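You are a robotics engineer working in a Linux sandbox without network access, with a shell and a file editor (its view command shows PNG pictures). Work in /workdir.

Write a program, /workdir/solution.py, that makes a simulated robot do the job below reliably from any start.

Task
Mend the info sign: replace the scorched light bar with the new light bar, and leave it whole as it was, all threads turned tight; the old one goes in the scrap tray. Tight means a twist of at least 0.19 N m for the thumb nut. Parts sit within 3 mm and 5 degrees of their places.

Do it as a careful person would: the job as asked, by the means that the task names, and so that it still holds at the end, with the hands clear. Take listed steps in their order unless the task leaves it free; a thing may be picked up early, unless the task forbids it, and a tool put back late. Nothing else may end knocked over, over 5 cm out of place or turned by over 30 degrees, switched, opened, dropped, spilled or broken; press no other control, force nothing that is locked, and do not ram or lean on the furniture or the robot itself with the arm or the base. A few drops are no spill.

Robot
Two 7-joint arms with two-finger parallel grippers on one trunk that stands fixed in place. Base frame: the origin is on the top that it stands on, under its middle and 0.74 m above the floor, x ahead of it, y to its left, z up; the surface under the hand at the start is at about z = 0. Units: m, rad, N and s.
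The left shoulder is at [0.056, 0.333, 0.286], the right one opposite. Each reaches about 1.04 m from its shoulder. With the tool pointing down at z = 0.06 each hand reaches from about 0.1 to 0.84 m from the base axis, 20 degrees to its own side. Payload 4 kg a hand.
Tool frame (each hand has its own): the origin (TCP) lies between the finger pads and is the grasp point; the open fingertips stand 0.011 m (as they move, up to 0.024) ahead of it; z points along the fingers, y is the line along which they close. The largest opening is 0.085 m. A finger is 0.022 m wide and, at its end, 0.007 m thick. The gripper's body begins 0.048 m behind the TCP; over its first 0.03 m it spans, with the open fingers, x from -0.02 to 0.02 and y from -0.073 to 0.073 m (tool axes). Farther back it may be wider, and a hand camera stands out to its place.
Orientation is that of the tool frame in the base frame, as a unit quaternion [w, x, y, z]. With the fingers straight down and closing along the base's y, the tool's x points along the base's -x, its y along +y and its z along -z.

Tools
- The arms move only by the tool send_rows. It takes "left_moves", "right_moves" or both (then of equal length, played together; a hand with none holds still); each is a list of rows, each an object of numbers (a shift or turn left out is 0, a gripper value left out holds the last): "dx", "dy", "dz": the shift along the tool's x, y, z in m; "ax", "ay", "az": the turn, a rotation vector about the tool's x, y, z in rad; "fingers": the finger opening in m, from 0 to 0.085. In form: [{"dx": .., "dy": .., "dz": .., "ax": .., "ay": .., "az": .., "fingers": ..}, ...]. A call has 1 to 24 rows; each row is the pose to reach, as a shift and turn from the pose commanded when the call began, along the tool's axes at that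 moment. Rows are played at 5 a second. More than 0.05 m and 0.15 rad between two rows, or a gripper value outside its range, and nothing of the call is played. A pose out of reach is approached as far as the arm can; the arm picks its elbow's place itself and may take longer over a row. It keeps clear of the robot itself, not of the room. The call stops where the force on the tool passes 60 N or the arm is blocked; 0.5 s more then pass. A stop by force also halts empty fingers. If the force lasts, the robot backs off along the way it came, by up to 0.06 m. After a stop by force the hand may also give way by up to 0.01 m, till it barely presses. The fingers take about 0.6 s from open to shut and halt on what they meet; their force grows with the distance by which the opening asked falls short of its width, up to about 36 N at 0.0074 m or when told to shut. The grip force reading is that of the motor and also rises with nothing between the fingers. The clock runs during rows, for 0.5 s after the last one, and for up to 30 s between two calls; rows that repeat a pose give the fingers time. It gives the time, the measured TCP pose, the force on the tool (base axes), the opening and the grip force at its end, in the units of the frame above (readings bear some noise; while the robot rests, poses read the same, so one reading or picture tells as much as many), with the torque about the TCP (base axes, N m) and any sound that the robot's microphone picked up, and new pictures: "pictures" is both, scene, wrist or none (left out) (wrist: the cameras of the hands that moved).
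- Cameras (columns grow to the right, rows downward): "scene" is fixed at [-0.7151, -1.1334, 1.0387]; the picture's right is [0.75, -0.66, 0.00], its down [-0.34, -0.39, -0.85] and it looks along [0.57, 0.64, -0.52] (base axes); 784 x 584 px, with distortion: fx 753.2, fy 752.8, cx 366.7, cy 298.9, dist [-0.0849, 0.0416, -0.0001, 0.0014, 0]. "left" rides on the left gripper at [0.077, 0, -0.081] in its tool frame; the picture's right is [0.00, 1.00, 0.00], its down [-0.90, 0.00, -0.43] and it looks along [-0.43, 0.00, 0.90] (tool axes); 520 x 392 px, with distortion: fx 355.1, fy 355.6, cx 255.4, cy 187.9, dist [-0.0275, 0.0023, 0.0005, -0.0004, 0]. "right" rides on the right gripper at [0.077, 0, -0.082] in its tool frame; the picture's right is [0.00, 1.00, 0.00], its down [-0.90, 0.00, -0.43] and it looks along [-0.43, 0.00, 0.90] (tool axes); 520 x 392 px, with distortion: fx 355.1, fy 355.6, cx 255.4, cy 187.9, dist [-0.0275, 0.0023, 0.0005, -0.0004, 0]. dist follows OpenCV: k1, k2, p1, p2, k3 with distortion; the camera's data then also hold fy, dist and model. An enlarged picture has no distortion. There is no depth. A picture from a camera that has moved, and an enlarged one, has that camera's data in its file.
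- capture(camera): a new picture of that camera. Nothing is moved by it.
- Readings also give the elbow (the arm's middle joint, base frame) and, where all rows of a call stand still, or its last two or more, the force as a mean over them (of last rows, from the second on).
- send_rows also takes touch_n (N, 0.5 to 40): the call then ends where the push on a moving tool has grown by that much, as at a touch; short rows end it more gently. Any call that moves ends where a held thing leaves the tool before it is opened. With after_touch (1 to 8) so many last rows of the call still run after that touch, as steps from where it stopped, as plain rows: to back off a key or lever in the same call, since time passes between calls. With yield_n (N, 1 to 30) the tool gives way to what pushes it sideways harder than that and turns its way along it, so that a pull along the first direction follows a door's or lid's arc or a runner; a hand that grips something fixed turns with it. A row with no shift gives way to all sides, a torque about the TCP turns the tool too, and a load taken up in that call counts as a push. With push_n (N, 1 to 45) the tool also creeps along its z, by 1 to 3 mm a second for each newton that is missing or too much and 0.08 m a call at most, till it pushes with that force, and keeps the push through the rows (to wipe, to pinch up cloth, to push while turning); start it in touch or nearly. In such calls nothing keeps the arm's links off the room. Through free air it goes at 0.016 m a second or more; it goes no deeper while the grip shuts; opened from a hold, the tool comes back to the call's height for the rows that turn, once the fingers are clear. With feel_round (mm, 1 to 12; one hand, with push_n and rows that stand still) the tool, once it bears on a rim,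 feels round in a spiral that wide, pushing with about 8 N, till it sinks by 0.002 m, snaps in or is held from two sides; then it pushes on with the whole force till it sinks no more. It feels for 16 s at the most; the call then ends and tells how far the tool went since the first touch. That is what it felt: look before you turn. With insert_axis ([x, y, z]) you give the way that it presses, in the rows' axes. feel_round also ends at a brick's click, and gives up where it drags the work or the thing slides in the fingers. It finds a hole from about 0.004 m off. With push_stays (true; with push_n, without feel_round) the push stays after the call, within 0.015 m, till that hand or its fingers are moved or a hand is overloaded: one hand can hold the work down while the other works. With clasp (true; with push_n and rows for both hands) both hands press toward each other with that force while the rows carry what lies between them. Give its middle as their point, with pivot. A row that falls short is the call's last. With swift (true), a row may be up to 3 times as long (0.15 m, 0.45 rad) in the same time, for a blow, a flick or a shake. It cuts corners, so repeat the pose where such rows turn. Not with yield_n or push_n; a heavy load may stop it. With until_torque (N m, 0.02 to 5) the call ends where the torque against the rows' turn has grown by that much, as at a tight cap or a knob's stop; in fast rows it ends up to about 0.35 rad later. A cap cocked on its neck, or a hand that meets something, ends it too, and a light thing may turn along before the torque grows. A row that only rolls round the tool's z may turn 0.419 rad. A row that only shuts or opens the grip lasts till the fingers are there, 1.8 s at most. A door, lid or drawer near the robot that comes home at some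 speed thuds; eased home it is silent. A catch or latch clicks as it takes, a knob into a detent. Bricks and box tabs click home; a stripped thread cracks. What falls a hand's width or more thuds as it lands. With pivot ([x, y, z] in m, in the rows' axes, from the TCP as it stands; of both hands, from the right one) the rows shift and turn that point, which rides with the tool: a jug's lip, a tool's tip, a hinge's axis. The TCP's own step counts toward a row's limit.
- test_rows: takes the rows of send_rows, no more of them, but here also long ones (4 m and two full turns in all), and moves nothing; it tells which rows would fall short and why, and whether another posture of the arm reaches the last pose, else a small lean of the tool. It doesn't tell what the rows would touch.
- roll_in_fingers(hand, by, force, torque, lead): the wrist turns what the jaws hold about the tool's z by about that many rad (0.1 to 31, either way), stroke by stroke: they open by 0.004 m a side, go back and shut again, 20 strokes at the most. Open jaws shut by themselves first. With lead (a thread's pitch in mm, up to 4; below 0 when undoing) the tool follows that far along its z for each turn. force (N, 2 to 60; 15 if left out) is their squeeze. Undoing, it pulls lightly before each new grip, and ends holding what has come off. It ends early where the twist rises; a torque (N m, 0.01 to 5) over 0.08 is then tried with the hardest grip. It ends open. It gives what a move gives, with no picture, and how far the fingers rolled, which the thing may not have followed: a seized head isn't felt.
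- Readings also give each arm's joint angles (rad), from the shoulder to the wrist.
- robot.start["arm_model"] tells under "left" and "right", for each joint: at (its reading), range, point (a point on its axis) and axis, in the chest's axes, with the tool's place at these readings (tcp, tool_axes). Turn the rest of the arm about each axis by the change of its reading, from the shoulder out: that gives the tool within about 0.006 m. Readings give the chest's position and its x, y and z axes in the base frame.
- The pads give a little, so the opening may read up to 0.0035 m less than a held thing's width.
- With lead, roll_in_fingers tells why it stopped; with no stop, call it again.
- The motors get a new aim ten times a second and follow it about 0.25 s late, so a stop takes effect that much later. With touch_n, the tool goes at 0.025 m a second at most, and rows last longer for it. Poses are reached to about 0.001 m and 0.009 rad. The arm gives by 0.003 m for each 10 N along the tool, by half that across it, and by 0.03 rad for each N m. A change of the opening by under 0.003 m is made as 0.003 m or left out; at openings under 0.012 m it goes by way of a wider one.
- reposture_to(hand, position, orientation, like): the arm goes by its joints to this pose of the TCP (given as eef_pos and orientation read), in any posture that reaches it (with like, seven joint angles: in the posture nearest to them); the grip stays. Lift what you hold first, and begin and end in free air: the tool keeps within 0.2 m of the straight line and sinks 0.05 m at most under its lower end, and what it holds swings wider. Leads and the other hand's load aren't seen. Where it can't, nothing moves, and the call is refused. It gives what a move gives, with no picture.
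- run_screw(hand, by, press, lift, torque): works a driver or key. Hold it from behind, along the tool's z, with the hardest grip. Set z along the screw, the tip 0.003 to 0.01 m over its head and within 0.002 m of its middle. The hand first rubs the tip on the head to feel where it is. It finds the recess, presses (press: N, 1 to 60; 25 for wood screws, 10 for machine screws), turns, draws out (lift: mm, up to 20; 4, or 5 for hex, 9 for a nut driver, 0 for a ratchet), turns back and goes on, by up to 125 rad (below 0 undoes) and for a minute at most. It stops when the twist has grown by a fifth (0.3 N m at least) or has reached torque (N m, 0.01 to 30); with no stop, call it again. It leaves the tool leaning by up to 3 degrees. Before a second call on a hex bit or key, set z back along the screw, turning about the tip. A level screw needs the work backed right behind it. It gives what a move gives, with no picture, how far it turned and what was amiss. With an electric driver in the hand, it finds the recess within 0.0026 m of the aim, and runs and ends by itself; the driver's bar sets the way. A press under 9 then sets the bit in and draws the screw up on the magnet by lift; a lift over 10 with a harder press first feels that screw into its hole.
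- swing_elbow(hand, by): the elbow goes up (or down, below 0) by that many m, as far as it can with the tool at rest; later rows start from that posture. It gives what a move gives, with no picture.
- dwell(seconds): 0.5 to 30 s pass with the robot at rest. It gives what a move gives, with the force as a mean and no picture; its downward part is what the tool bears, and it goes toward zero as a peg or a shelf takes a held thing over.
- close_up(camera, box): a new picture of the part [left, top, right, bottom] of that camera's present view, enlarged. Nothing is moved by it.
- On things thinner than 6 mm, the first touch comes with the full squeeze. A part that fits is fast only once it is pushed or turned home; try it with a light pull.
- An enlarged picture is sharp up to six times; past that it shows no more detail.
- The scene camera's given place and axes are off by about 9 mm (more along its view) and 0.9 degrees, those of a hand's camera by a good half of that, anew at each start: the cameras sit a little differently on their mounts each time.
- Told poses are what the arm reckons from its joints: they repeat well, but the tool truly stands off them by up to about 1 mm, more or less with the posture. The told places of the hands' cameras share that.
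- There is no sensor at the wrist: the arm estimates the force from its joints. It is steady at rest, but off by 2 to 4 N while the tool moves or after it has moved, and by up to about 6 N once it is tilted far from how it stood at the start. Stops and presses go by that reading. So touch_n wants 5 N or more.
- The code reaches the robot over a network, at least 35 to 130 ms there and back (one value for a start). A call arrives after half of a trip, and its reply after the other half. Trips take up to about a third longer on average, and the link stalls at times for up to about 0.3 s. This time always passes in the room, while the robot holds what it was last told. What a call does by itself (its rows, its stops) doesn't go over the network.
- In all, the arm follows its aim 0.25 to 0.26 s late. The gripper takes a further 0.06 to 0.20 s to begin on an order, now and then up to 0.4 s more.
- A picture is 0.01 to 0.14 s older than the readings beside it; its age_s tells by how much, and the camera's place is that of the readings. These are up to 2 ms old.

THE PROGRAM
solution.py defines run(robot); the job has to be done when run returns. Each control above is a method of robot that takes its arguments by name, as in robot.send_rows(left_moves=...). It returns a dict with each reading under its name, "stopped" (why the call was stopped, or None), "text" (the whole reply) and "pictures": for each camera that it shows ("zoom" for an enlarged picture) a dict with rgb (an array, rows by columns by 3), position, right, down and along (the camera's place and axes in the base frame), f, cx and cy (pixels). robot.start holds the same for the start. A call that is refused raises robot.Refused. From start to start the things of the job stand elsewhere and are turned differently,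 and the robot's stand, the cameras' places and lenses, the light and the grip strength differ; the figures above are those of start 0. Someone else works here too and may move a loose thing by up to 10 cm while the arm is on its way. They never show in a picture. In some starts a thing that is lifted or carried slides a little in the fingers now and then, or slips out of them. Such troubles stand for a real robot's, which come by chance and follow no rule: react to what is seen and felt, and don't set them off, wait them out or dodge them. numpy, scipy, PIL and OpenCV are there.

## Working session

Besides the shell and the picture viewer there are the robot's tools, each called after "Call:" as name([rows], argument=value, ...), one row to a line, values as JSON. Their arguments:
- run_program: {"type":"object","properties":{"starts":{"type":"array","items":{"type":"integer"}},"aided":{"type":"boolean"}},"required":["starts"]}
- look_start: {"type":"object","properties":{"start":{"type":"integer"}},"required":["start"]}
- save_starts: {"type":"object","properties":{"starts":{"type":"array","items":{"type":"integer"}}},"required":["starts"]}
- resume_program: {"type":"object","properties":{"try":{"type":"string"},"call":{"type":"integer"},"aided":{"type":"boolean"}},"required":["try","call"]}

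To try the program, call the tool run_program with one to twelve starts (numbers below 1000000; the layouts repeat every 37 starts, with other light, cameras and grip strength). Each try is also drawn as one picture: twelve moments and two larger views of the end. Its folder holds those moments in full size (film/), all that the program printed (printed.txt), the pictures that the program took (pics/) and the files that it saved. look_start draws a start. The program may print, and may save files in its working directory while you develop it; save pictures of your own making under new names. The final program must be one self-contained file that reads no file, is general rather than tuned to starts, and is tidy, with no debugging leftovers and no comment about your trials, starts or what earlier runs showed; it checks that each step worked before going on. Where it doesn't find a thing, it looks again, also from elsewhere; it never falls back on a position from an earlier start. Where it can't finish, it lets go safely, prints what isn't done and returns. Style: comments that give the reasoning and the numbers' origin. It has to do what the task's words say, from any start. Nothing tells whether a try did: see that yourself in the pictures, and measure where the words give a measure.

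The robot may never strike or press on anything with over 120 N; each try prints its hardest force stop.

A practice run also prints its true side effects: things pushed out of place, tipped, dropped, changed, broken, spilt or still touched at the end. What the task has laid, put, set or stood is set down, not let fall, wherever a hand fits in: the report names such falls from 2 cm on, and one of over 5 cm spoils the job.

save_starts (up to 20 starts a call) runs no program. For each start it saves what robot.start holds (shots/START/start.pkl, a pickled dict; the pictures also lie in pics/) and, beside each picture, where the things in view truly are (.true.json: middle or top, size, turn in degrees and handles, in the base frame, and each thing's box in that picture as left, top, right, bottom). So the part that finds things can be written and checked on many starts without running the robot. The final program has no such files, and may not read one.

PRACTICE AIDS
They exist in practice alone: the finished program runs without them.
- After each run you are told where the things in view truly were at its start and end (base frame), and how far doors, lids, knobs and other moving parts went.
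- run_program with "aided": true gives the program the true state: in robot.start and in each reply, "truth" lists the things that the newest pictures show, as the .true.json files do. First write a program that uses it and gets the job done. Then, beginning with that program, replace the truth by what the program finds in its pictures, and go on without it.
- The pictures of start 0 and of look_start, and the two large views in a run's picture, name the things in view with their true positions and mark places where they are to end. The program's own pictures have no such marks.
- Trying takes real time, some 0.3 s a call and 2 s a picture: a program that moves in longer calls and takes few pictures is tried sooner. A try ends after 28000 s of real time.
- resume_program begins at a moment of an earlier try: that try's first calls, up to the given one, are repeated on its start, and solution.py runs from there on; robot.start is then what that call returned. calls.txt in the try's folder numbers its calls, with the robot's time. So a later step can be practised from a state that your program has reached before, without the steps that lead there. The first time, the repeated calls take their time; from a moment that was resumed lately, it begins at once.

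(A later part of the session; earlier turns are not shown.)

```bash
cd /workdir; sed -n 421,900p src/e_job.py
```

```text
                    poses.append(level(*place, 0, yaw))
                    costs.append(2 * length(place - part.pose[:2, 3]) + max(1 - spare / 0.06, 0)
                                 + max(1 - above / 0.15, 0))
        # Many of the best, and a few of all the others, in case that no hand gets at the best.
        order = np.argsort(costs)[np.unique((np.linspace(0, 1, most) ** 3 * len(costs)).astype(int))[:-1]]
        return np.reshape(poses, (-1, 4, 4))[order], np.array(costs)[order]

    def strains(self, part, poses, arms):
        """How awkward each grasp of a part is at each pose: an array by arm, pose and grasp."""
        tools = np.reshape(poses, (-1, 1, 4, 4)) @ part.grasps
        table = [arm.strain(tools, part.gape, self.things(part), (SHORTFALL, NEAR, HOVER))
                 + (0 if arm in arms else np.inf) for arm in self.arms]
        return np.reshape(table, (2, *tools.shape[:2]))

    def choose(self, part, goals, costs=0.0, arms=None, care=1):
        """The cost, arm, grasp and goal of the easiest way to bring a part to one of some goals.
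        `care` is how much it matters that the grasp is a sure one."""
        table = self.strains(part, part.pose, self.arms) + self.strains(part, goals, arms or self.arms)
        table += np.reshape(costs, (-1, 1)) + care * part.costs
        for rows, arm in zip(table, self.arms):
            there = arm.postures(np.reshape(goals, (-1, 1, 4, 4)) @ part.grasps).reshape(*rows.shape, 7)
            rows += 0.1 * np.max(abs(there - arm.postures(part.pose @ part.grasps)), 2)
        if not np.isfinite(table).any():
            return np.inf, None, None, None
        arm, goal, hold = np.unravel_index(np.argmin(table), table.shape)
        return table.min(), self.arms[arm], part.grasps[hold], goals[goal]

    def choose_or_stage(self, part, goals, arms=None, care=1):
        """Where no good grasp suits both ends, the part is first set down where it can be taken anew."""
        cost, *choice = self.choose(part, goals, 0, arms, care)
        if cost > 1.5:
            spots, costs = self.spots(part, 200)
            at_goal = self.strains(part, goals, arms or self.arms).min(1, keepdims=True) + care * part.costs
            onward = (self.strains(part, spots, self.arms) + at_goal).min((0, 2))
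            staged, arm, hold, spot = self.choose(part, spots, costs / 4 + onward)
            if staged + 0.5 < cost:
                self.pick(arm, part, hold)
                self.put_down(arm, spot)
                cost, *choice = self.choose(part, goals, 0, arms, care)
        if not np.isfinite(cost):
            raise Trouble(f"no hand can bring the {part.name} to its place")
        return choice

    # ---- handling

    def close_in(self, arm, part, hold):
        """Looks at a part on the way down to it, and closes the fingers on it."""
        self.use(arm)
        arm.travel(raised(part.pose @ hold, HOVER))
        views = [arm.look()]
        if part.inside is not None:
            self.measure(self.sign, views)
            part.rest = part.pose[2, 3]
        self.measure(part, views)
        if not np.isfinite(arm.strain(part.pose @ hold, part.gape, lifts=(0, NEAR))[0]):
            raise Trouble(f"the {part.name} is out of the {arm.name} hand's reach")
        arm.slide(raised(part.pose @ hold, NEAR))
        self.measure(part, [arm.look()] + (views if part.rest is None else []))    # two views tell the height
        arm.grip(part.gape)
        arm.approach(part.pose @ hold)
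        arm.grip(0)
        if abs(arm.opening - part.width) > 0.003:
            part.lost = True
            raise Trouble(f"the fingers didn't close on the {part.name}")

    def lift(self, arm, part):
        """Draws a part out of whatever guides it. If it is caught, it is put back and not forced."""
        start = arm.pose
        arm.load, arm.hold = part, inverse(start) @ part.pose
        part.inside = part.rest = None
        arm.slide(raised(start, part.entry + 0.008), touch_n=8)
        if arm.pose[2, 3] - start[2, 3] < part.entry:
            arm.slide(start)
            arm.load, part.lost = None, True
            raise Trouble(f"the {part.name} is caught on something")

    def pick(self, arm, part, hold):
        self.close_in(arm, part, hold)
        self.lift(arm, part)

    def check_hold(self, arm, view):
        """Measures how the load lies in the fingers: it can slide and turn between the pads."""
        part = arm.load
        if not len(part.shape.edges):
            return
        axes = abs(arm.hold[:3, :3].T).round()
        spread = np.r_[axes @ (3 * MM, 1.5 * MM, 1.5 * MM), axes @ (0.5 * DEG, 1.5 * DEG, 0.5 * DEG)]
        found = self.refit(part, [view], spread, part.pose)
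        if found.support < 0.75:
            slips = [motion((x, 0, z), (0, turn * DEG, 0)) for x in (-0.008, 0, 0.008) for z in (0, 0.005)
                     for turn in ([0] if part.shape is NUT else range(-24, 25, 8))]
            slid = max((self.refit(part, [view], 3 * spread, arm.pose @ slip @ arm.hold) for slip in slips), key=merit)
            if slid.support > found.support + 0.15:    # among so many fits, one is a little better by chance
                found = slid
        if found.support < 0.5:
            part.lost = True
            raise Trouble(f"the {part.name} can't be made out in the fingers")
        part.pose, arm.hold = found.pose, inverse(arm.pose) @ found.pose

    def lower(self, arm, place, base=None):
        """Carries the load to a place, given in the frame of the sign or tray if that is its base,
        and lowers it until it touches. Returns how far over the place it then is."""
        part = arm.load
        entry = part.entry if base is self.sign else 0.0

        def goal():
            return base.pose @ place if base else place

        def tool(height):
            return raised(goal(), height) @ inverse(arm.hold)

        def look():
            view = arm.look()
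            self.check_hold(arm, view)
            if base:
                self.measure(base, [view], hampered=True)

        arm.travel(tool(max(CRUISE - goal()[2, 3], 0.045)))
        if not part.lost:    # if it isn't known how it hangs, it is felt down all the way
            look()
            arm.approach(tool(entry + 0.012))
            look()
        if entry:
            # The arm ignores corrections under 1 mm unless they come with a longer step.
            for height in (0.008, 0.006, 0.004, 0.002):
                arm.slide(tool(entry + height))
        if not arm.slide(raised(arm.pose, goal()[2, 3] - part.pose[2, 3] - 0.015), 0.002, touch_n=6):
            raise Trouble(f"the {part.name} found nothing to stand on")
        return part.pose[2, 3] - goal()[2, 3]

    def ease_in(self, arm, depth, force, radius):
        """Gets a load that rests on an edge down to a height over its seat: by a light push, which
        is enough on a chamfer, and else by feeling round."""
        part = arm.load
        for options in ({}, {"feel_round": radius}, None):
            if (inverse(self.sign.pose) @ part.pose)[2, 3] - part.seat[2, 3] < depth:
                return
            if options is None:
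                raise Trouble(f"the {part.name} didn't go into its place")
            arm.send([{}] * 3, push_n=force, **options)

    def let_go(self, arm, gape):
        """Opens the fingers and draws back; returns two views of what was left behind."""
        arm.load = None
        arm.grip(gape)
        arm.settle()
        arm.slide(raised(arm.pose, NEAR))
        arm.grip(OPEN)
        views = [arm.look()]
        arm.slide(raised(arm.pose, HOVER - NEAR))
        return views + [arm.look()]

    def put_down(self, arm, place, base=None):
        part = arm.load
        if self.lower(arm, place, base) > 0.005 and not part.lost:
            self.bench &= length(BENCH.xy - part.pose[:2, 3]) > 0.05
            raise Trouble(f"something lies under the {part.name}")
        part.rest = place[2, 3]
        self.measure(part, self.let_go(arm, part.gape))

    def park_load(self, arm):
        """Sets down what a hand holds at the handiest free place."""
        part = arm.load
        spots, costs = self.spots(part)
        if part.shape is NUT:
            spots = spots[:, None] @ [level(0, 0, 0, yaw) for yaw in np.arange(8) * np.pi / 4]
            spots, costs = spots.reshape(-1, 4, 4), costs.repeat(8)
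        tools = spots @ inverse(arm.hold)
        costs = costs + arm.strain(tools, part.gape, self.things(part), (SHORTFALL, NEAR, HOVER)) + 0.1 * arm.effort(tools)
        if not np.isfinite(costs).any():
            raise Trouble(f"there is no room to set the {part.name} down")
        self.put_down(arm, spots[np.argmin(costs)])

    def choose_spot(self, part):
        """The arm, grasp and place with which to lay a part aside. The face goes on the frame."""
        spots, costs = self.spots(part)
        stacked = np.array([level(0, 0, RAIL_TOP, yaw) for yaw in (0, np.pi)])
        if part is self.frame and len(spots):
            strains = self.strains(self.face, spots[:, None] @ stacked, self.arms)
            strains += self.strains(self.face, self.face.pose, self.arms)
            costs += np.minimum(strains.min((0, 2)).reshape(-1, 2).min(1), 3)
        elif part is self.face:
            spots, costs = np.r_[spots, relevel(self.frame.pose, 0) @ stacked], np.r_[costs, 0, 0]
        cost, *choice = self.choose(part, spots, costs)
        if not np.isfinite(cost):
            raise Trouble(f"there is no room to lay the {part.name} aside")
        return choice

    def take_out(self, part):
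        if part.inside is not None or part.rest is None:
            arm, hold, spot = self.choose_spot(part)
            self.pick(arm, part, hold)
            self.put_down(arm, spot)

    def turn_nut(self, nut):
        """Brings a nut a quarter turn nearer to upright, or first to a place where that can be done."""
        nut.lost = True
        for block, release in stand_ins(nut):
            spots, costs = self.spots(block)
            cost, arm, hold, goal = self.choose(block, spots @ release, costs)
            if np.isfinite(cost):
                self.pick(arm, block, hold)
                self.lower(arm, goal)
                self.let_go(arm, block.gape)
                nut.pose = block.pose
                return
        raise Trouble("no hand gets at the nut as it lies")

    def turn_bar(self, bar):
        """Brings a bar a quarter turn nearer to upright by passing it from hand to hand."""
        bar.lost = True
        rod = Part(bar.name, Shape([], BARE_BAR.boxes), None, ROD, bar.entry, zip(bar.grasps, bar.costs))
        rod.pose = bar.pose @ rolled_over(BAR[2], -round(tilt_of(bar.pose) / (np.pi / 2)) * np.pi / 2)
        rod.pose[2, 3] = max(rod.pose[2, 3], 0)
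        meetings = [(arm, level(*MEETING, yaw) @ rolled_over(ROD, -np.pi / 4)) for arm, yaw in zip(self.arms, (np.pi, 0))]
        cost, giver, hold, meeting = min((self.choose(rod, pose[None], arms=[arm]) for arm, pose in meetings),
                                         key=lambda option: option[0])
        if not np.isfinite(cost):
            raise Trouble(f"no hand gets at the {bar.name} as it lies")
        self.pick(giver, rod, hold)
        giver.travel(meeting @ hold)
        self.park_load(self.hand_over(giver, rod))
        bar.pose = rod.pose

    def hand_over(self, giver, rod):
        """The other hand takes a rod by its far end, at right angles to the giver. Returns the arm
        that then holds it; the empty one draws back."""
        taker, turned = giver.other, rod.pose @ rolled_over(ROD, np.pi / 2)
        end = -0.05 * np.sign(inverse(giver.hold)[0, 3])
        tools = np.array([turned @ grasp(end, 0, 0.002, yaw) for yaw in (0, np.pi)])
        tool, back = tools[np.argmin(taker.effort(tools))], motion((0, 0, -HOVER))
        taker.grip(2 * ROD)
        taker.travel(tool @ back)
        try:
            taker.approach(tool)
            taker.grip(0)
            if abs(taker.opening - ROD) < 0.003:
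                giver.load, taker.load, taker.hold = None, rod, inverse(taker.pose) @ turned
        finally:
            empty = giver if taker.load else taker
            empty.grip(2 * ROD)
            empty.slide(empty.pose @ back)
            empty.rest()
        return empty.other

    def in_tray(self, part):
        corners = apply(inverse(self.tray.pose) @ part.pose, part.shape.corners())
        return np.all(abs(corners) < (0.118, 0.053, TRAY_TOP))

    def scrap(self):
        bar = self.old_bar
        if not self.in_tray(bar):
            places = np.array([level(0, 0, TRAY_FLOOR, yaw) for yaw in (0, np.pi)])
            self.measure(self.tray, self.look_at(self.tray.pose[:3, 3], 0.2))
            arm, hold, goal = self.choose_or_stage(bar, self.tray.pose @ places)
            self.pick(arm, bar, hold)
            self.put_down(arm, inverse(self.tray.pose) @ goal, self.tray)
            self.measure(self.tray, [arm.look()])
            if not self.in_tray(bar):
                raise Trouble("the scorched bar isn't in the tray")

    def look_at_seat(self, arm, tool):
        """Measures the sign from the posture in which a part will be fitted: the arm's own error
        is then the same both times."""
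        self.use(arm)
        arm.travel(raised(tool, HOVER))
        views = [arm.look()]
        self.measure(self.sign, views)
        arm.slide(raised(tool, NEAR))
        self.measure(self.sign, views + [arm.look()])

    def fit_in(self, part):
        """Puts a part in its seat, if it isn't there yet, and checks how it sits."""
        if part.inside is None:
            seats = [part.seat] + [part.seat @ level(0, 0, 0, np.pi)] * (part.shape is NEW_BAR)
            arm, hold, goal = self.choose_or_stage(part, self.sign.pose @ np.array(seats), care=4)
            seat = inverse(self.sign.pose) @ goal
            self.look_at_seat(arm, goal @ hold)
            self.pick(arm, part, hold)
            self.lower(arm, seat, self.sign)
            self.ease_in(arm, SEATED, force=8, radius=2)
            views = self.let_go(arm, part.gape)
        else:
            seat, part.rest, views = part.inside, None, self.look_round(part.pose[:3, 3], 0.15, 2)
        part.inside = None
        self.measure(self.sign, views)
        self.measure(part, views)
        inside = inverse(self.sign.pose) @ part.pose
        if not lies_at(part.shape, inside, seat):
            raise Trouble(f"the {part.name} doesn't sit in its seat")
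        part.inside = relevel(inside, seat[2, 3])

    # ---- the nuts

    def best_strokes(self, nut, sign_pose):
        """The cost of the best way to turn a nut: its arm, and the yaws between which the hand rolls."""
        options, place = [], apply(sign_pose @ nut.seat, nut.grasps[0][:3, 3])
        for arm in self.arms:
            yaws = arm.bearing(place) + np.sort(arm.side * np.arange(0.5, 5.8, 0.1))
            strain = arm.strain([pointing_down(*place, yaw) for yaw in yaws], nut.gape, lifts=(0, HOVER))
            options += [(strain[first:first + steps + 1].max() + 40 / steps + 0.002 * abs(2 * first + steps - len(yaws)),
                         arm, yaws[first], yaws[first + steps])
                        for steps in (40, 32, 24, 16, 10) for first in range(len(yaws) - steps)]
        return min(options, key=lambda option: option[0])

    def plan_strokes(self, nut):
        cost, *strokes = self.best_strokes(nut, self.sign.pose)
        if not np.isfinite(cost):
            raise Trouble("no hand has room to turn the nut")
        return strokes

    def choose_berth(self):
        """The sign stays where it is, unless a nut stands so near to the robot that no hand turns it
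        well. Then it is drawn aside by half of the 5 cm that anything may be moved."""
        def cost(pose):
            return max(self.best_strokes(nut, pose)[0] for nut in self.nuts)

        def is_free(pose):
            foot = apply(pose, HOUSING.edges[:, :3] * (1, 1, 0) + 0.01 * UP)
            return self.room.gaps(foot, (self.tray, self.new_bar)).min() > 0.005

        if cost(self.sign.pose) < 2.2:
            return self.sign.pose
        aside = [shifted(self.sign.pose, (*shift, 0)) for shift in circle(0.025)[:-1:9]]
        return min([self.sign.pose, *filter(is_free, aside)], key=cost)

    def make_room(self):
        if length((self.berth - self.sign.pose)[:2, 3]) > 0.01:
            cost, arm, hold, _ = self.choose(self.face, [self.berth @ self.face.inside])
            if not np.isfinite(cost):
                raise Trouble("no hand can draw the sign aside")
            self.close_in(arm, self.face, hold)
            start = arm.pose
            arm.slide(shifted(start, (self.berth - self.sign.pose)[:3, 3]), 0.003)
            self.move_sign(shifted(self.sign.pose, (arm.pose - start)[:3, 3]))
            self.measure(self.sign, self.let_go(arm, self.face.gape))
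        self.lay_by = Thing(FRAME, self.choose_spot(self.frame)[2])

    def hold_at(self, nut, yaw):
        return inverse(nut.pose) @ relevel(nut.pose, nut.pose[2, 3]) @ level(0, 0, 0, yaw - yaw_of(nut.pose)) @ nut.grasps[0]

    def regrip(self, arm, nut, back):
        """Lets go of the nut, rolls back, and takes it again."""
        rows = roll(0, back)
        arm.send([{"fingers": nut.gape}] + rows + [rows[-1], {**rows[-1], "fingers": 0.0}])
        if abs(arm.opening - nut.width) > 0.003:
            nut.inside, nut.lost = None, True
            raise Trouble("the nut is no longer on its stud")

    def is_loose(self, arm):
        """A pull of 2.5 mm takes about 8 N from the arm's give if the thread still holds."""
        before = arm.force[2]
        arm.send([{"dz": -0.0025}] * 2)
        if before - arm.force[2] < 3.5:
            return True
        arm.send([{"dz": 0.0025}])
        return False

    def unscrew(self, nut):
        if nut.inside is None:
            return self.take_out(nut)
        arm, low, high = self.plan_strokes(nut)
        sweep = high - low
        left = PITCH * THREAD_TURNS - (nut.inside - nut.seat)[2, 3]    # the way to the thread's end
        self.close_in(arm, nut, self.hold_at(nut, low))
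        while left > -4 * PITCH:
            rise = PITCH * sweep / (2 * np.pi)
            arm.send(roll(0, -sweep, -np.clip(left, 0, rise)))
            left -= rise
            nut.inside = raised(nut.seat, PITCH * THREAD_TURNS - max(left, 0))
            hold = inverse(arm.pose) @ self.sign.pose @ nut.inside
            if left < 0 and self.is_loose(arm):
                nut.pose = arm.pose @ hold
                self.lift(arm, nut)
                return self.park_load(arm)
            self.regrip(arm, nut, sweep)
        nut.lost = True
        raise Trouble("the nut doesn't come off")

    def start_thread(self, arm, nut, low, high):
        seats = self.sign.pose @ nut.seat @ np.array([level(0, 0, 0, yaw) for yaw in np.arange(8) * np.pi / 4])
        _, hold, _ = self.choose_or_stage(nut, seats, [arm])
        self.pick(arm, nut, hold)
        yaw = high - yaw_of(hold @ inverse(nut.grasps[0])) - yaw_of(self.sign.pose)
        self.lower(arm, nut.seat @ level(0, 0, 0, yaw), self.sign)
        self.ease_in(arm, nut.entry - 0.0015, force=5, radius=3)
        arm.send(roll(0, high - low), push_n=6)
        arm.load, nut.inside = None, raised(nut.seat, PITCH * THREAD_TURNS)

    def twist_borne(self, arm, nut, back):
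        """Rolls back, takes the nut, and turns it on until the fingers slip. The torque reading is
        offset by the joints' friction, so it is compared with one taken after a roll the same way."""
        arm.send([{"fingers": nut.gape}] + roll(0, -back) + roll(-back, 0.2 - back))
        arm.grip(0)
        before = arm.torque[2]
        arm.send([{"az": 0.1}, {"az": 0.2}, {"az": 0.3}])
        return arm.torque[2] - before

    def screw_on(self, nut):
        if nut.inside is not None:    # left there by a try that failed
            self.unscrew(nut)
        arm, low, high = self.plan_strokes(nut)
        sweep = turned = high - low

        def rolled():
            return wrap(high - sweep / 2 - yaw_of(arm.pose @ inverse(nut.grasps[0]))) + sweep / 2

        self.start_thread(arm, nut, low, high)
        nut.lost = True    # until it is seen to bear on the frame
        arm.grip(nut.gape)
        arm.settle()
        arm.slide(self.sign.pose @ raised(nut.seat, PITCH * (THREAD_TURNS - sweep / (2 * np.pi)))
                  @ level(0, 0, 0, low - yaw_of(self.sign.pose)) @ nut.grasps[0])
        while turned < 2 * np.pi * (THREAD_TURNS + 3):
            self.regrip(arm, nut, -rolled())
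            room = max(arm.pose[2, 3] - (self.sign.pose @ nut.seat @ nut.grasps[0])[2, 3], 0)
            stopped = arm.send(roll(0, sweep, min(PITCH * sweep / (2 * np.pi), room)), until_torque=0.4)
            turned += rolled()
            if stopped or turned > 2 * np.pi * (THREAD_TURNS + 0.5):
                if np.mean([self.twist_borne(arm, nut, rolled()) for _ in range(3)]) > TIGHT:
                    break
        else:
            raise Trouble("the nut doesn't get tight")
        nut.inside = nut.seat
        views = self.let_go(arm, nut.gape)
        self.measure(self.sign, views)
        found = self.refit(nut, views, LYING * (1, 1, 5, 1, 1, 1), nut.pose)
        if found.support < 0.6 or not lies_at(NUT, found.pose, nut.pose):
            raise Trouble("the nut doesn't bear on the frame")
        nut.lost = False

    # ---- the whole

    def free_hands(self):
        for arm in self.arms:
            if arm.load:
                self.park_load(arm)
            elif arm.opening < OPEN - 0.005:
                arm.grip(min(arm.opening + 0.008, OPEN))
                arm.rise()
                arm.grip(OPEN)

    def recover(self, part):
        """Finds a part if it is lost, and sets it upright. In the tray it may lie as it fell."""
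        for _ in range(TRIES):
            if part.lost:
                self.find(part)
            if tilt_of(part.pose) < TUMBLED or (part is self.old_bar and self.in_tray(part)):
                return
            (self.turn_nut if part.shape is NUT else self.turn_bar)(part)
        raise Trouble(f"the {part.name} can't be set upright")

    def take_stock(self):
        for thing in (self.sign, self.tray):
            if thing.lost:
                self.find(thing)
        self.free_hands()
        for part in self.parts:
            self.recover(part)

    def carry_out(self, step):
        for _ in range(TRIES):
            try:
                if step != self.get_bearings:
                    self.take_stock()
                step()
                return True
            except Trouble as trouble:
                print(f"Trying again: {trouble}.")
        return False

    def withdraw(self):
        for arm in self.arms:
            arm.rest()

    def give_up(self):
        for step in (self.free_hands, self.withdraw):
            try:
                step()
            except Trouble as trouble:
```

```bash
cd /workdir; sed -n 900,930p src/e_job.py; cat dev/lg.sh dev/ctx.sh; cat dev/hooks.py
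```

```text
            except Trouble as trouble:
                print(f"While giving up: {trouble}.")

    def steps(self):
        do = functools.partial
        return [("find the things", self.get_bearings),
                ("make room for the work", self.make_room),
                *[("take off a thumb nut", do(self.unscrew, nut)) for nut in self.nuts],
                ("take off the frame", do(self.take_out, self.frame)),
                ("take out the face", do(self.take_out, self.face)),
                ("find the scorched bar", self.tell_bars_apart),
                ("put the scorched bar in the tray", self.scrap),
                ("fit the new bar", do(self.fit_in, self.new_bar)),
                *[("check a good bar", do(self.fit_in, bar)) for bar in self.good_bars],
                ("fit the face", do(self.fit_in, self.face)),
                ("fit the frame", do(self.fit_in, self.frame)),
                *[("screw a thumb nut tight", do(self.screw_on, nut)) for nut in self.nuts],
                ("clear the hands", self.withdraw)]


def run(robot):
    job = Job(robot)
    steps = job.steps()
    for index, (_, step) in enumerate(steps):
        if not job.carry_out(step):
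            job.give_up()
            print("Not done: " + "; ".join(name for name, _ in steps[index:]) + ".")
            return
    print("The sign is mended.")
#!/bin/bash
# lg.sh RUN FROMSTEP TOSTEP [all]
awk -v a=$2 -v b=$3 '/#### step/{k=$5} k>=a&&k<=b' runs/$1/log.txt | if [ -z "$4" ]; then grep -v -E '^ *[0-9]+ +[0-9.]+     [LR] ' ; else sed -e 's/ q \[[^]]*\]//' ; fi | cut -c1-${W:-210}
#!/bin/bash
# ctx.sh RUN FROMCALL TOCALL
awk -v a=$2 -v b=$3 '$1>=a&&$1<=b' runs/$1/log.txt | grep -v "== let_go\|let_go =\|== lower\|== lift\|== put_down" | sed -e 's/ q \[[^]]*\]//' -e "s/'a[xy]': [-0-9.e]*,\? \?//g" -e 's/  */ /g' | cut -c1-${W:-200}


# ================================================================ development hooks
import pickle as _pk, os as _os, time as _time, traceback as _tb
np.set_printoptions(precision=2, suppress=True, linewidth=200)
_log = open('log.txt', 'w', buffering=1); _rec = open('rec.pkl', 'wb'); _S = dict(n=0, t=0, truth=[], k=0, job=None)
def _say(*a): print('%4d %6.1f' % (_S['n'], _S['t']), *a, file=_log)
def _fmt(T):
    if T[2, 2] < 0: T = T @ np.diag([-1., 1, -1, 1])
    return '(%.1f %.1f %.1f | %.2f %.2f %.2f)' % (*T[:3, 3] * 1000, T[2, 1] / DEG, -T[2, 0] / DEG, yaw_of(T) / DEG)
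class _Proxy:
    def __init__(s, r): s.r = r; s.start = r.start; s.Refused = r.Refused
    def __getattr__(s, name):
        def call(**k):
            try: r = getattr(s.r, name)(**k)
            except s.r.Refused as e: _S['n'] += 1; _say('REFUSED', name, e, k); raise
            _S['n'] += 1; _S['t'] = r.get('time_s', _S['t'])
            if r.get('truth'): t = r['truth']; _S['truth'] = t['things'] if isinstance(t, dict) else t
            if name in ('capture', 'close_up'): return r
            h = k.get('hand') or ('left' if 'left_moves' in k else 'right'); rows = k.get(h + '_moves')
            w, x, y, z = r[h + '_orientation']; T = motion(r[h + '_eef_pos'], Rotation.from_quat([x, y, z, w]).as_rotvec())
            extra = [l for l in r['text'].split('\n') if l and 'joints allow' not in l and not l.startswith(('stopped in', 'left_', 'right_', 'chest', 'time_s', 'truth'))]
            _say('   ', h[0].upper(), name[:4], '' if not rows else '%dx%s' % (len(rows), {a: round(b, 4) for a, b in rows[-1].items() if abs(b) > 5e-5 or a == 'fingers'}),
                 {a: b for a, b in k.items() if a not in ('left_moves', 'right_moves', 'hand', 'position', 'orientation', 'like')} or '', '->', _fmt(T), 'F', np.array(r[h + '_contact_force']), 'Tz', r[h + '_wrist_torque'][2], 'w', r[h + '_grip_width'],
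                 'q', np.array(r[h + '_joint angles']), ('STOP ' + r['stopped'][:110]) if r['stopped'] else '', ('TEXT %s' % extra) if extra else '')
            return r
        return call
def _draw(view, things, others):
    im = cv2.resize(np.clip(view.rgb * view.camera.gain * 255, 0, 255).astype(np.uint8), None, fx=1.5, fy=1.5, interpolation=cv2.INTER_CUBIC)
    for t in things:
        P, px, n, ch, sg = visible_edges(view, t, others)
        if len(P):
            d, st = find_edges(view, px, n, ch, sg, 2 * t.shape.slack)
            for p, dd, ss in zip(px, d, st):
                cv2.circle(im, tuple(np.round(((p + .5) * 1.5 - .5) * 16).astype(int).tolist()), 16, (0, 255, 0) if ss > FAINT and abs(dd) < 1.2 * t.shape.slack else (255, 0, 0), -1, cv2.LINE_AA, 4)
    return im[:, :, ::-1]
_look = Arm.look
def _look2(s):
    v = _look(s); v.n = _S['n']; _S['last'] = v
    _pk.dump(('view', v.n, s.name, dict(told=v.told, focal=v.focal, centre=v.centre, dist=v.dist, tool=v.tool, opening=v.opening, truth=_S['truth'])), _rec); _rec.flush()
    return v
Arm.look = _look2
_NAMES = {'sign': 'sign housing', 'frame': 'sign frame', 'face': 'sign face', 'new bar': 'new light bar', 'scorched bar': 'scorched light bar'}
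def _true(name, pose):
    c = [t for t in _S['truth'] if t['name'] == _NAMES.get(name, name) and 'centre' in t]
    if not c: return ''
    t = min(c, key=lambda t: length(t['centre'] - pose[:3, 3])); return 'TRUE %s z%s y%s t%s' % (np.round(np.array(t['centre'][:2]) * 1000), round(t['foot_top_z'][0] * 1000), t['yaw'], t['tilt'])
_fit = fit; _fits = []
def fit(thing, views, spread=LYING, reach=12, others=(), calibrate=False):
    start = thing.pose; _fit(thing, views, spread, reach, others, calibrate); _fits.append((thing, start, views, spread, others))
    if calibrate: _say('calibrate', len(views), _fmt(thing.pose), 's%.2f n%d' % (thing.support, thing.shown), 'mount', step_between(np.eye(4), views[0].camera.mount) * ([1000] * 3 + [1 / DEG] * 3), _true('sign', thing.pose))
    return thing
_os.makedirs('ov', exist_ok=True)
def _report(tag, name):
    if not _fits: return
    t, start, views, spread, others = max(_fits, key=lambda f: merit(f[0])); k = len(_fits); _fits.clear(); v = views[-1]
    _say(tag, name, _fmt(t.pose), 'd', step_between(start, t.pose) * ([1000] * 3 + [1 / DEG] * 3), 's%.2f n%d' % (t.support, t.shown), 'fits', k, _true(name, t.pose))
    cv2.imwrite('ov/%04d_%s_%s.jpg' % (v.n, tag, name.replace(' ', '')), _draw(v, [t], others), [cv2.IMWRITE_JPEG_QUALITY, 80])
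    _pk.dump(('fit', tag, name, dict(edges=t.shape.edges.astype('f4'), boxes=t.shape.boxes, start=start, pose=t.pose, views=[w.n for w in views], spread=spread, support=t.support, seen=t.shown, mount=v.camera.mount, gain=v.camera.gain, others=[(o.shape.boxes, o.pose) for o in others])), _rec); _rec.flush()
def _wrap(name, namer=None):
    f = getattr(Job, name)
    def g(s, *a, **k):
        if namer: _fits.clear()
        else: _say('==', name, *[getattr(x, 'name', '') for x in a])
        try: r = f(s, *a, **k)
        except Trouble as e:
            if not getattr(e, 'said', 0): e.said = 1; _say('TROUBLE', e)
            raise
        finally:
            if namer: _report(name, namer(*a))
        if not namer and r is not None:
            _say('  ', name, '=', *[getattr(x, 'name', None) or (_fmt(x) if np.shape(x) == (4, 4) else round(float(x), 4) if np.isscalar(x) else '') for x in (r if isinstance(r, (tuple, list)) else [r])])
        return r
    setattr(Job, name, g)
_wrap('measure', lambda t, *a: t.name); _wrap('check_hold', lambda a, *v: a.load.name if a.load else '')
for _n in 'get_bearings make_room calibrate identify find tell_bars_apart choose close_in lift lower ease_in let_go put_down park_load take_out scrap fit_in plan_strokes is_loose unscrew start_thread twist_borne screw_on withdraw turn_nut turn_bar hand_over'.split():
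    if hasattr(Job, _n): _wrap(_n)
_refit = Job.refit
def _refit2(s, thing, views, spread, start=None, reach=12):
    if reach != 12: _fits.clear()
    r = _refit(s, thing, views, spread, start, reach)
    if reach != 12: _report('close', thing.name)
    return r
Job.refit = _refit2
_guesses = Job.guesses
def _guesses2(s, *a, **k):
    r = _guesses(s, *a, **k); _say('guesses', *['%s%s s%.2f n%d' % ('bare' * (t.shape is BARE_BAR), _fmt(t.pose), t.support, t.shown) for t in r]); return r
Job.guesses = _guesses2
def _wrapr(name):
    f = getattr(Job, name)
    def g(s, thing, guess, views):
        r = f(s, thing, guess, views); _say(name, _fmt(r.pose), 'tilt %.0f z-axis' % (tilt_of(r.pose) / DEG), r.pose[:3, 2], 's%.2f n%d' % (r.support, r.shown), _true(thing.name, r.pose))
        cv2.imwrite('ov/%04d_%s.jpg' % (_S['n'], name), _draw(_S['last'], [r], s.things(thing)), [cv2.IMWRITE_JPEG_QUALITY, 80]); return r
    setattr(Job, name, g)
_wrapr('recognise_nut'); _wrapr('recognise_bar')
_tb0 = top_brightness
def top_brightness(pose, views):
    r = _tb0(pose, views); _say('top_brightness %.2f' % r, pose[:3, 2]); return r
_cand = likeliest
def likeliest(*a, **k):
    t = _cand(*a, **k); _say('likeliest', '%s s%.2f n%d' % (_fmt(t.pose), t.support, t.shown)); return t
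def _state(job):
    things = {n: (t.pose, t.rest, t.lost, getattr(t, 'inside', None), getattr(t, 'seat', None)) for n, t in enumerate([job.sign, job.tray, *job.parts])}
    return dict(things=things, leaflet=job.room.leaflet and job.room.leaflet.pose, lay_by=job.lay_by and job.lay_by.pose, berth=job.berth, bench=None if job.bench is None else np.packbits(job.bench),
                arms=[(a.camera.mount, a.camera.gain, a.pose, a.joints, a.opening) for a in job.arms])
_carry = Job.carry_out
def _carry2(s, step):
    _S['job'] = s; _S['k'] += 1
    if _S['k'] <= _RESUME.get('k', 0) - 1: return True
    if _S['k'] > max(_RESUME.get('until', 99), _RESUME.get('k', 0)): return True
    if _S['k'] == _RESUME.get('k'):
        st = _RESUME['state']; s.room.leaflet = Thing(LEAFLET, st['leaflet']); s.lay_by = Thing(FRAME, st['lay_by']); s.berth = st['berth']; s.bench = np.unpackbits(st['bench'])[:BENCH.xy[..., 0].size].reshape(BENCH.xy.shape[:2]) > 0
        for n, t in enumerate([s.sign, s.tray, *s.parts]): t.pose, t.rest, t.lost, t.inside, t.seat = st['things'][n]
        for a, x in zip(s.arms, st['arms']): a.camera.mount, a.camera.gain, a.pose, a.joints, a.opening = x
    _say('#### step', _S['k'], 'cpu %.0f' % _time.process_time()); _pk.dump(_state(s), open('state_%d.pkl' % _S['k'], 'wb'))
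    if _S['k'] == _RESUME.get('k') and _RESUME.get('exp'): exec(_RESUME['exp'], dict(globals(), job=s))
    if _S['k'] > _RESUME.get('until', 99): return True
    r = _carry(s, step)
    if _S['k'] == 1 and s.bench is not None: cv2.imwrite('bench.png', s.bench.T[::-1, ::-1].astype(np.uint8) * 255)
    return r
Job.carry_out = _carry2
_run = run
TRIES = 6
def run(robot):
    p = _Proxy(robot); _S['n'] = _RESUME.get('call', 0)
    if _RESUME.get('k'):
        p.start = {h + k: v for h in ('left', 'right') for k, v in {'_orientation': [0, 0, 1, 0], '_eef_pos': [0, 0, 0], '_joint angles': [0] * 7, '_contact_force': [0] * 3, '_wrist_torque': [0] * 3, '_grip_width': 0.085}.items()}
    try: _run(p)
    except Exception: _say('CRASH', _tb.format_exc()); print(_tb.format_exc()[-1200:])
    _say('END cpu %.0f' % _time.process_time())
```

```bash
cd /workdir; W=260 dev/ctx.sh 042_start5 405 450
```

```text
 405 859.0 L send 1x{'fingers': 0.0} -> (443.6 138.8 79.7 | 0.32 0.05 -106.83) F [ 2.1 -1. 0.8] Tz -0.19 w 0.0248 
 406 860.2 L send 3x{'az': 0.3} -> (443.8 138.9 79.6 | 0.01 0.26 -122.87) F [-0.1 1. 1.8] Tz 0.67 w 0.0245 
 406 860.2 twist_borne = 0.86
 406 860.2 == twist_borne left thumb nut 
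 407 861.8 L send 4x{'az': -0.2993} -> (443.7 139.3 79.6 | 0.21 0.28 -106.67) F [0.2 0.4 0.8] Tz 0.15 w 0.0373 
 408 863.0 L send 1x{'fingers': 0.0} -> (443.3 138.9 80.4 | 0.30 0.21 -106.83) F [ 0.7 -1.2 1. ] Tz 0.14 w 0.0248 
 409 864.1 L send 3x{'az': 0.3} -> (443.5 139.3 80.1 | 0.26 -0.01 -123.03) F [-1.2 2.1 1.5] Tz 0.63 w 0.0245 
 409 864.1 twist_borne = 0.49
 410 865.3 L send 1x{'fingers': 0.037} -> (443.2 139.1 79.5 | 0.26 -0.01 -124.05) F [-0.3 -0.9 0.3] Tz 0.07 w 0.0373 
 411 866.1 L send 1x{'dy': 0.0002, 'dz': -0.035} -> (443.3 139.0 114.9 | 0.11 0.20 -124.05) F [-1.9 1.2 0.9] Tz -0.08 w 0.0373 
 412 867.3 L send 1x{'fingers': 0.085} -> (443.7 139.2 114.9 | 0.01 0.26 -123.95) F [-0.9 1.1 1.1] Tz -0.09 w 0.0851 
 414 868.3 L send 2x{'dx': 0.0003, 'dz': -0.065} -> (443.3 139.3 180.1 | 0.16 0.30 -124.05) F [ 1.2 -0.6 0.4] Tz -0.04 w 0.0851 
 415 868.3 measure sign (324.7 220.2 -0.2 | -0.01 0.01 -34.95) d [ 0.4 -1.18 -0.21 -0.01 0.01 -0.13] s0.91 n199 fits 1 TRUE [324. 221.] z0 y-34.0 t0
 415 868.3 #### step 15 cpu 24
 415 868.3 == screw_on thumb nut
 415 868.3 == plan_strokes thumb nut
 415 868.3 plan_strokes = right -4.3556 -1.1556
 415 868.3 == start_thread right thumb nut 
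 415 868.3 == choose thumb nut 
 415 868.3 choose = 0.2303 right (0.0 -0.0 33.5 | 0.00 -0.00 180.00) (205.9 303.3 44.8 | -0.01 0.01 -34.95)
 415 868.3 == close_in right thumb nut 
 416 870.6 L swin {'by': 0.3} -> (443.5 139.2 179.9 | 0.16 0.30 -123.95) F [-0.9 -0.1 0.8] Tz 0.04 w 0.0851 TEXT ['left hand out of reach, approached as far as the arm can: row 1']
 417 873.9 L repo -> (441.5 443.9 310.6 | 1.02 -4.87 -100.48) F [ 0.2 -0.1 1.2] Tz -0.01 w 0.0851 
 418 877.1 L repo -> (199.3 619.9 449.9 | 0.02 0.16 -73.07) F [1.1 0.9 2.4] Tz -0.04 w 0.0851 
 419 883.7 R repo -> (449.0 -337.7 287.3 | 0.80 -0.25 -177.25) F [ 0.1 -3. 0.2] Tz 0.0 w 0.0851 
 420 890.0 R repo -> (238.4 8.9 132.8 | 0.11 0.04 134.97) F [-1.1 -1.9 -0.2] Tz -0.02 w 0.0851 
 421 890.0 measure thumb nut (238.0 9.7 0.0 | -0.00 -0.00 -45.33) d [-1. 0.12 0.02 -0. -0. -0. ] s0.98 n55 fits 1 TRUE [239. 9.] z0 y0.0 t0
 422 891.2 R send 2x{'dx': -0.0009, 'dy': -0.0005, 'dz': 0.0643, 'az': 0.0052} -> (238.3 9.9 68.6 | 0.21 0.09 134.46) F [-1.6 -2.9 -1.5] Tz -0.1 w 0.0851 
 423 891.2 measure thumb nut (238.2 9.6 0.0 | 0.00 -0.00 -45.33) d [ 0.22 0.06 0.03 0. -0. -0. ] s0.98 n55 fits 1 TRUE [239. 9.] z0 y0.0 t0
 424 892.5 R send 1x{'fingers': 0.037} -> (238.2 10.1 69.0 | 0.11 0.04 134.46) F [-1.6 -2.2 -2.2] Tz -0.09 w 0.0367 
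 425 894.5 R send 1x{'dx': 0.0004, 'dy': 0.0002, 'dz': 0.0355, 'az': -0.0037} {'touch_n': 8} -> (238.4 9.7 33.4 | -0.30 0.12 134.46) F [-0.2 -0.5 -1.3] Tz -0.07 w 0.0367 
 426 895.5 R send 1x{'fingers': 0.0} -> (238.3 9.8 33.4 | -0.30 0.12 134.46) F [-0.4 -0.8 -1.2] Tz -0.07 w 0.0239 
 427 896.7 R send 1x{'dy': -0.0001, 'dz': -0.017} {'touch_n': 8} -> (238.9 9.9 50.7 | -0.41 0.08 134.46) F [-2.4 -1.6 -2.2] Tz -0.06 w 0.0239 
 428 897.9 R send 2x{'dx': 0.0001, 'dy': -0.0005, 'dz': -0.0677} -> (238.8 9.2 118.4 | -0.30 0.12 134.46) F [-0.6 -1.7 -2.3] Tz -0.17 w 0.0239 
 429 902.2 R repo -> (247.0 173.9 125.7 | -0.22 0.07 -146.06) F [-3. -3.2 -0.9] Tz -0.17 w 0.0239 
 430 906.6 R repo -> (205.8 303.5 122.9 | -0.25 -0.03 -66.43) F [-2.7 -2. -1.2] Tz -0.09 w 0.0239 
 431 906.6 check_hold thumb nut (206.5 302.1 85.1 | -0.05 0.15 113.79) d [ 6.37 0.06 0.56 0. 0. -0. ] s1.00 n30 fits 7 TRUE [206. 303.] z88 y159.0 t0
 431 906.6 measure sign (324.4 221.2 -0.2 | -0.07 0.04 -34.69) d [-0.78 0.66 -0.21 -0.07 0.04 0.26] s0.99 n139 fits 1 TRUE [324. 221.] z0 y-34.0 t0
 432 908.2 R send 1x{'dx': 0.002, 'dy': -0.0003, 'dz': 0.0192, 'az': -0.0047} {'touch_n': 8} -> (204.5 304.5 104.0 | -0.31 0.48 -65.92) F [-2.2 -2.3 -0.8] Tz -0.1 w 0.0239 
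 433 908.2 check_hold thumb nut (205.1 302.7 66.2 | 0.01 -0.36 114.29) d [-0.62 0.29 0.07 -0. 0. -0. ] s0.97 n29 fits 1 TRUE [204. 304.] z69 y159.0 t0
 433 908.2 measure sign (324.3 221.1 0.1 | -0.04 0.03 -34.72) d [-0.03 -0.15 0.09 -0.04 0.03 -0.04] s0.99 n102 fits 1 TRUE [324. 221.] z0 y-34.0 t0
 434 909.1 R send 1x{'dx': 0.0011, 'dy': 0.0006, 'dz': 0.0041, 'az': 0.0048} -> (204.7 306.7 99.9 | -0.61 -0.12 -66.49) F [-2. -2.9 -0.7] Tz -0.04 w 0.0239 
 435 909.9 R send 1x{'dx': -0.0008, 'dy': -0.0005, 'dz': 0.002, 'az': -0.0052} -> (204.4 305.0 98.5 | -0.16 0.03 -65.92) F [-1.9 -1.6 -1.9] Tz -0.22 w 0.0239 
 436 910.6 R send 1x{'dx': 0.0006, 'dy': 0.0005, 'dz': 0.0026, 'az': 0.0048} -> (204.9 306.2 95.4 | -0.31 0.48 -66.49) F [-0.2 -3. -2.2] Tz -0.09 w 0.0239 
 437 911.4 R send 1x{'dx': -0.0003, 'dy': -0.0005, 'dz': 0.0015, 'az': -0.0051} -> (203.9 305.9 93.8 | -0.70 -0.18 -65.92) F [ 0.6 -1.6 -0.9] Tz -0.12 w 0.0239 
 438 913.2 R send 13x{'dx': 0.0001, 'dy': 0.0003, 'dz': 0.0259} {'touch_n': 6} -> (203.9 305.6 89.3 | -0.70 -0.18 -65.92) F [-0.5 -2.8 -0.7] Tz -0.14 w 0.0239 STOP stopped in row 6 (right hand): the force on the tool changed by as much as was asked; the comman
 438 913.2 lower = 0.0064
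 438 913.2 == ease_in right 
 439 918.5 R send 8x{'az': 3.2} {'push_n': 6} -> (207.0 306.2 88.9 | 0.25 0.04 110.27) F [ 0.2 -1.4 4.9] Tz -0.03 w 0.0239 
 440 920.1 R send 1x{'fingers': 0.037} -> (206.9 306.2 88.8 | 0.19 0.13 110.27) F [-2.7 -1.3 -0.7] Tz -0.04 w 0.0367 
 441 920.9 R repo -> (206.9 306.2 88.9 | 0.19 0.13 110.27) F [-2.5 -0.8 -0.6] Tz -0.04 w 0.0367 
 442 921.7 R send 1x{'dx': 0.0017, 'dy': 0.0024, 'dz': 0.0048, 'az': -0.003} -> (204.8 303.7 84.0 | 0.19 0.13 110.27) F [-1.1 -1.8 1. ] Tz 0.04 w 0.0373 
 443 926.3 R send 11x{'az': -3.203, 'fingers': 0.0} -> (205.2 303.8 83.7 | -0.06 0.10 -66.08) F [-1.1 -1.3 -0.6] Tz -0.15 w 0.0 
 443 926.3 TROUBLE the nut is no longer on its stud
 444 927.3 R send 1x{'fingers': 0.008} -> (205.2 303.8 83.7 | -0.06 0.10 -66.08) F [-0.9 -1.5 -0.5] Tz -0.17 w 0.0079 
 445 928.0 R send 1x{'dz': -0.0253} -> (204.9 304.0 109.0 | -0.03 0.25 -66.08) F [-1.8 -0.5 -1.6] Tz -0.09 w 0.0079 
 446 929.4 R send 1x{'fingers': 0.085} -> (205.6 303.8 109.2 | 0.13 0.22 -66.08) F [-1.1 -0.4 -1.6] Tz -0.06 w 0.0851 
 446 929.4 == find thumb nut
 447 931.4 R swin {'by': 0.3} -> (205.7 303.9 109.3 | 0.10 0.06 -66.08) F [-0.6 -1.5 0.1] Tz -0.18 w 0.0851 TEXT ['right hand out of reach, approached as far as the arm can: row 1']
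 448 935.2 R repo -> (575.1 -277.9 318.4 | 3.03 -2.23 -146.39) F [-2. -1.9 -1.7] Tz -0.09 w 0.0851 
 449 938.9 R repo -> (199.6 -620.2 449.7 | -0.05 0.10 130.87) F [-0.9 -2. -1. ] Tz -0.14 w 0.0851 
 450 942.6 L repo -> (269.2 322.1 420.4 | 0.66 0.23 160.42) F [1.3 1.3 1.4] Tz 0.0 w 0.0851 
```

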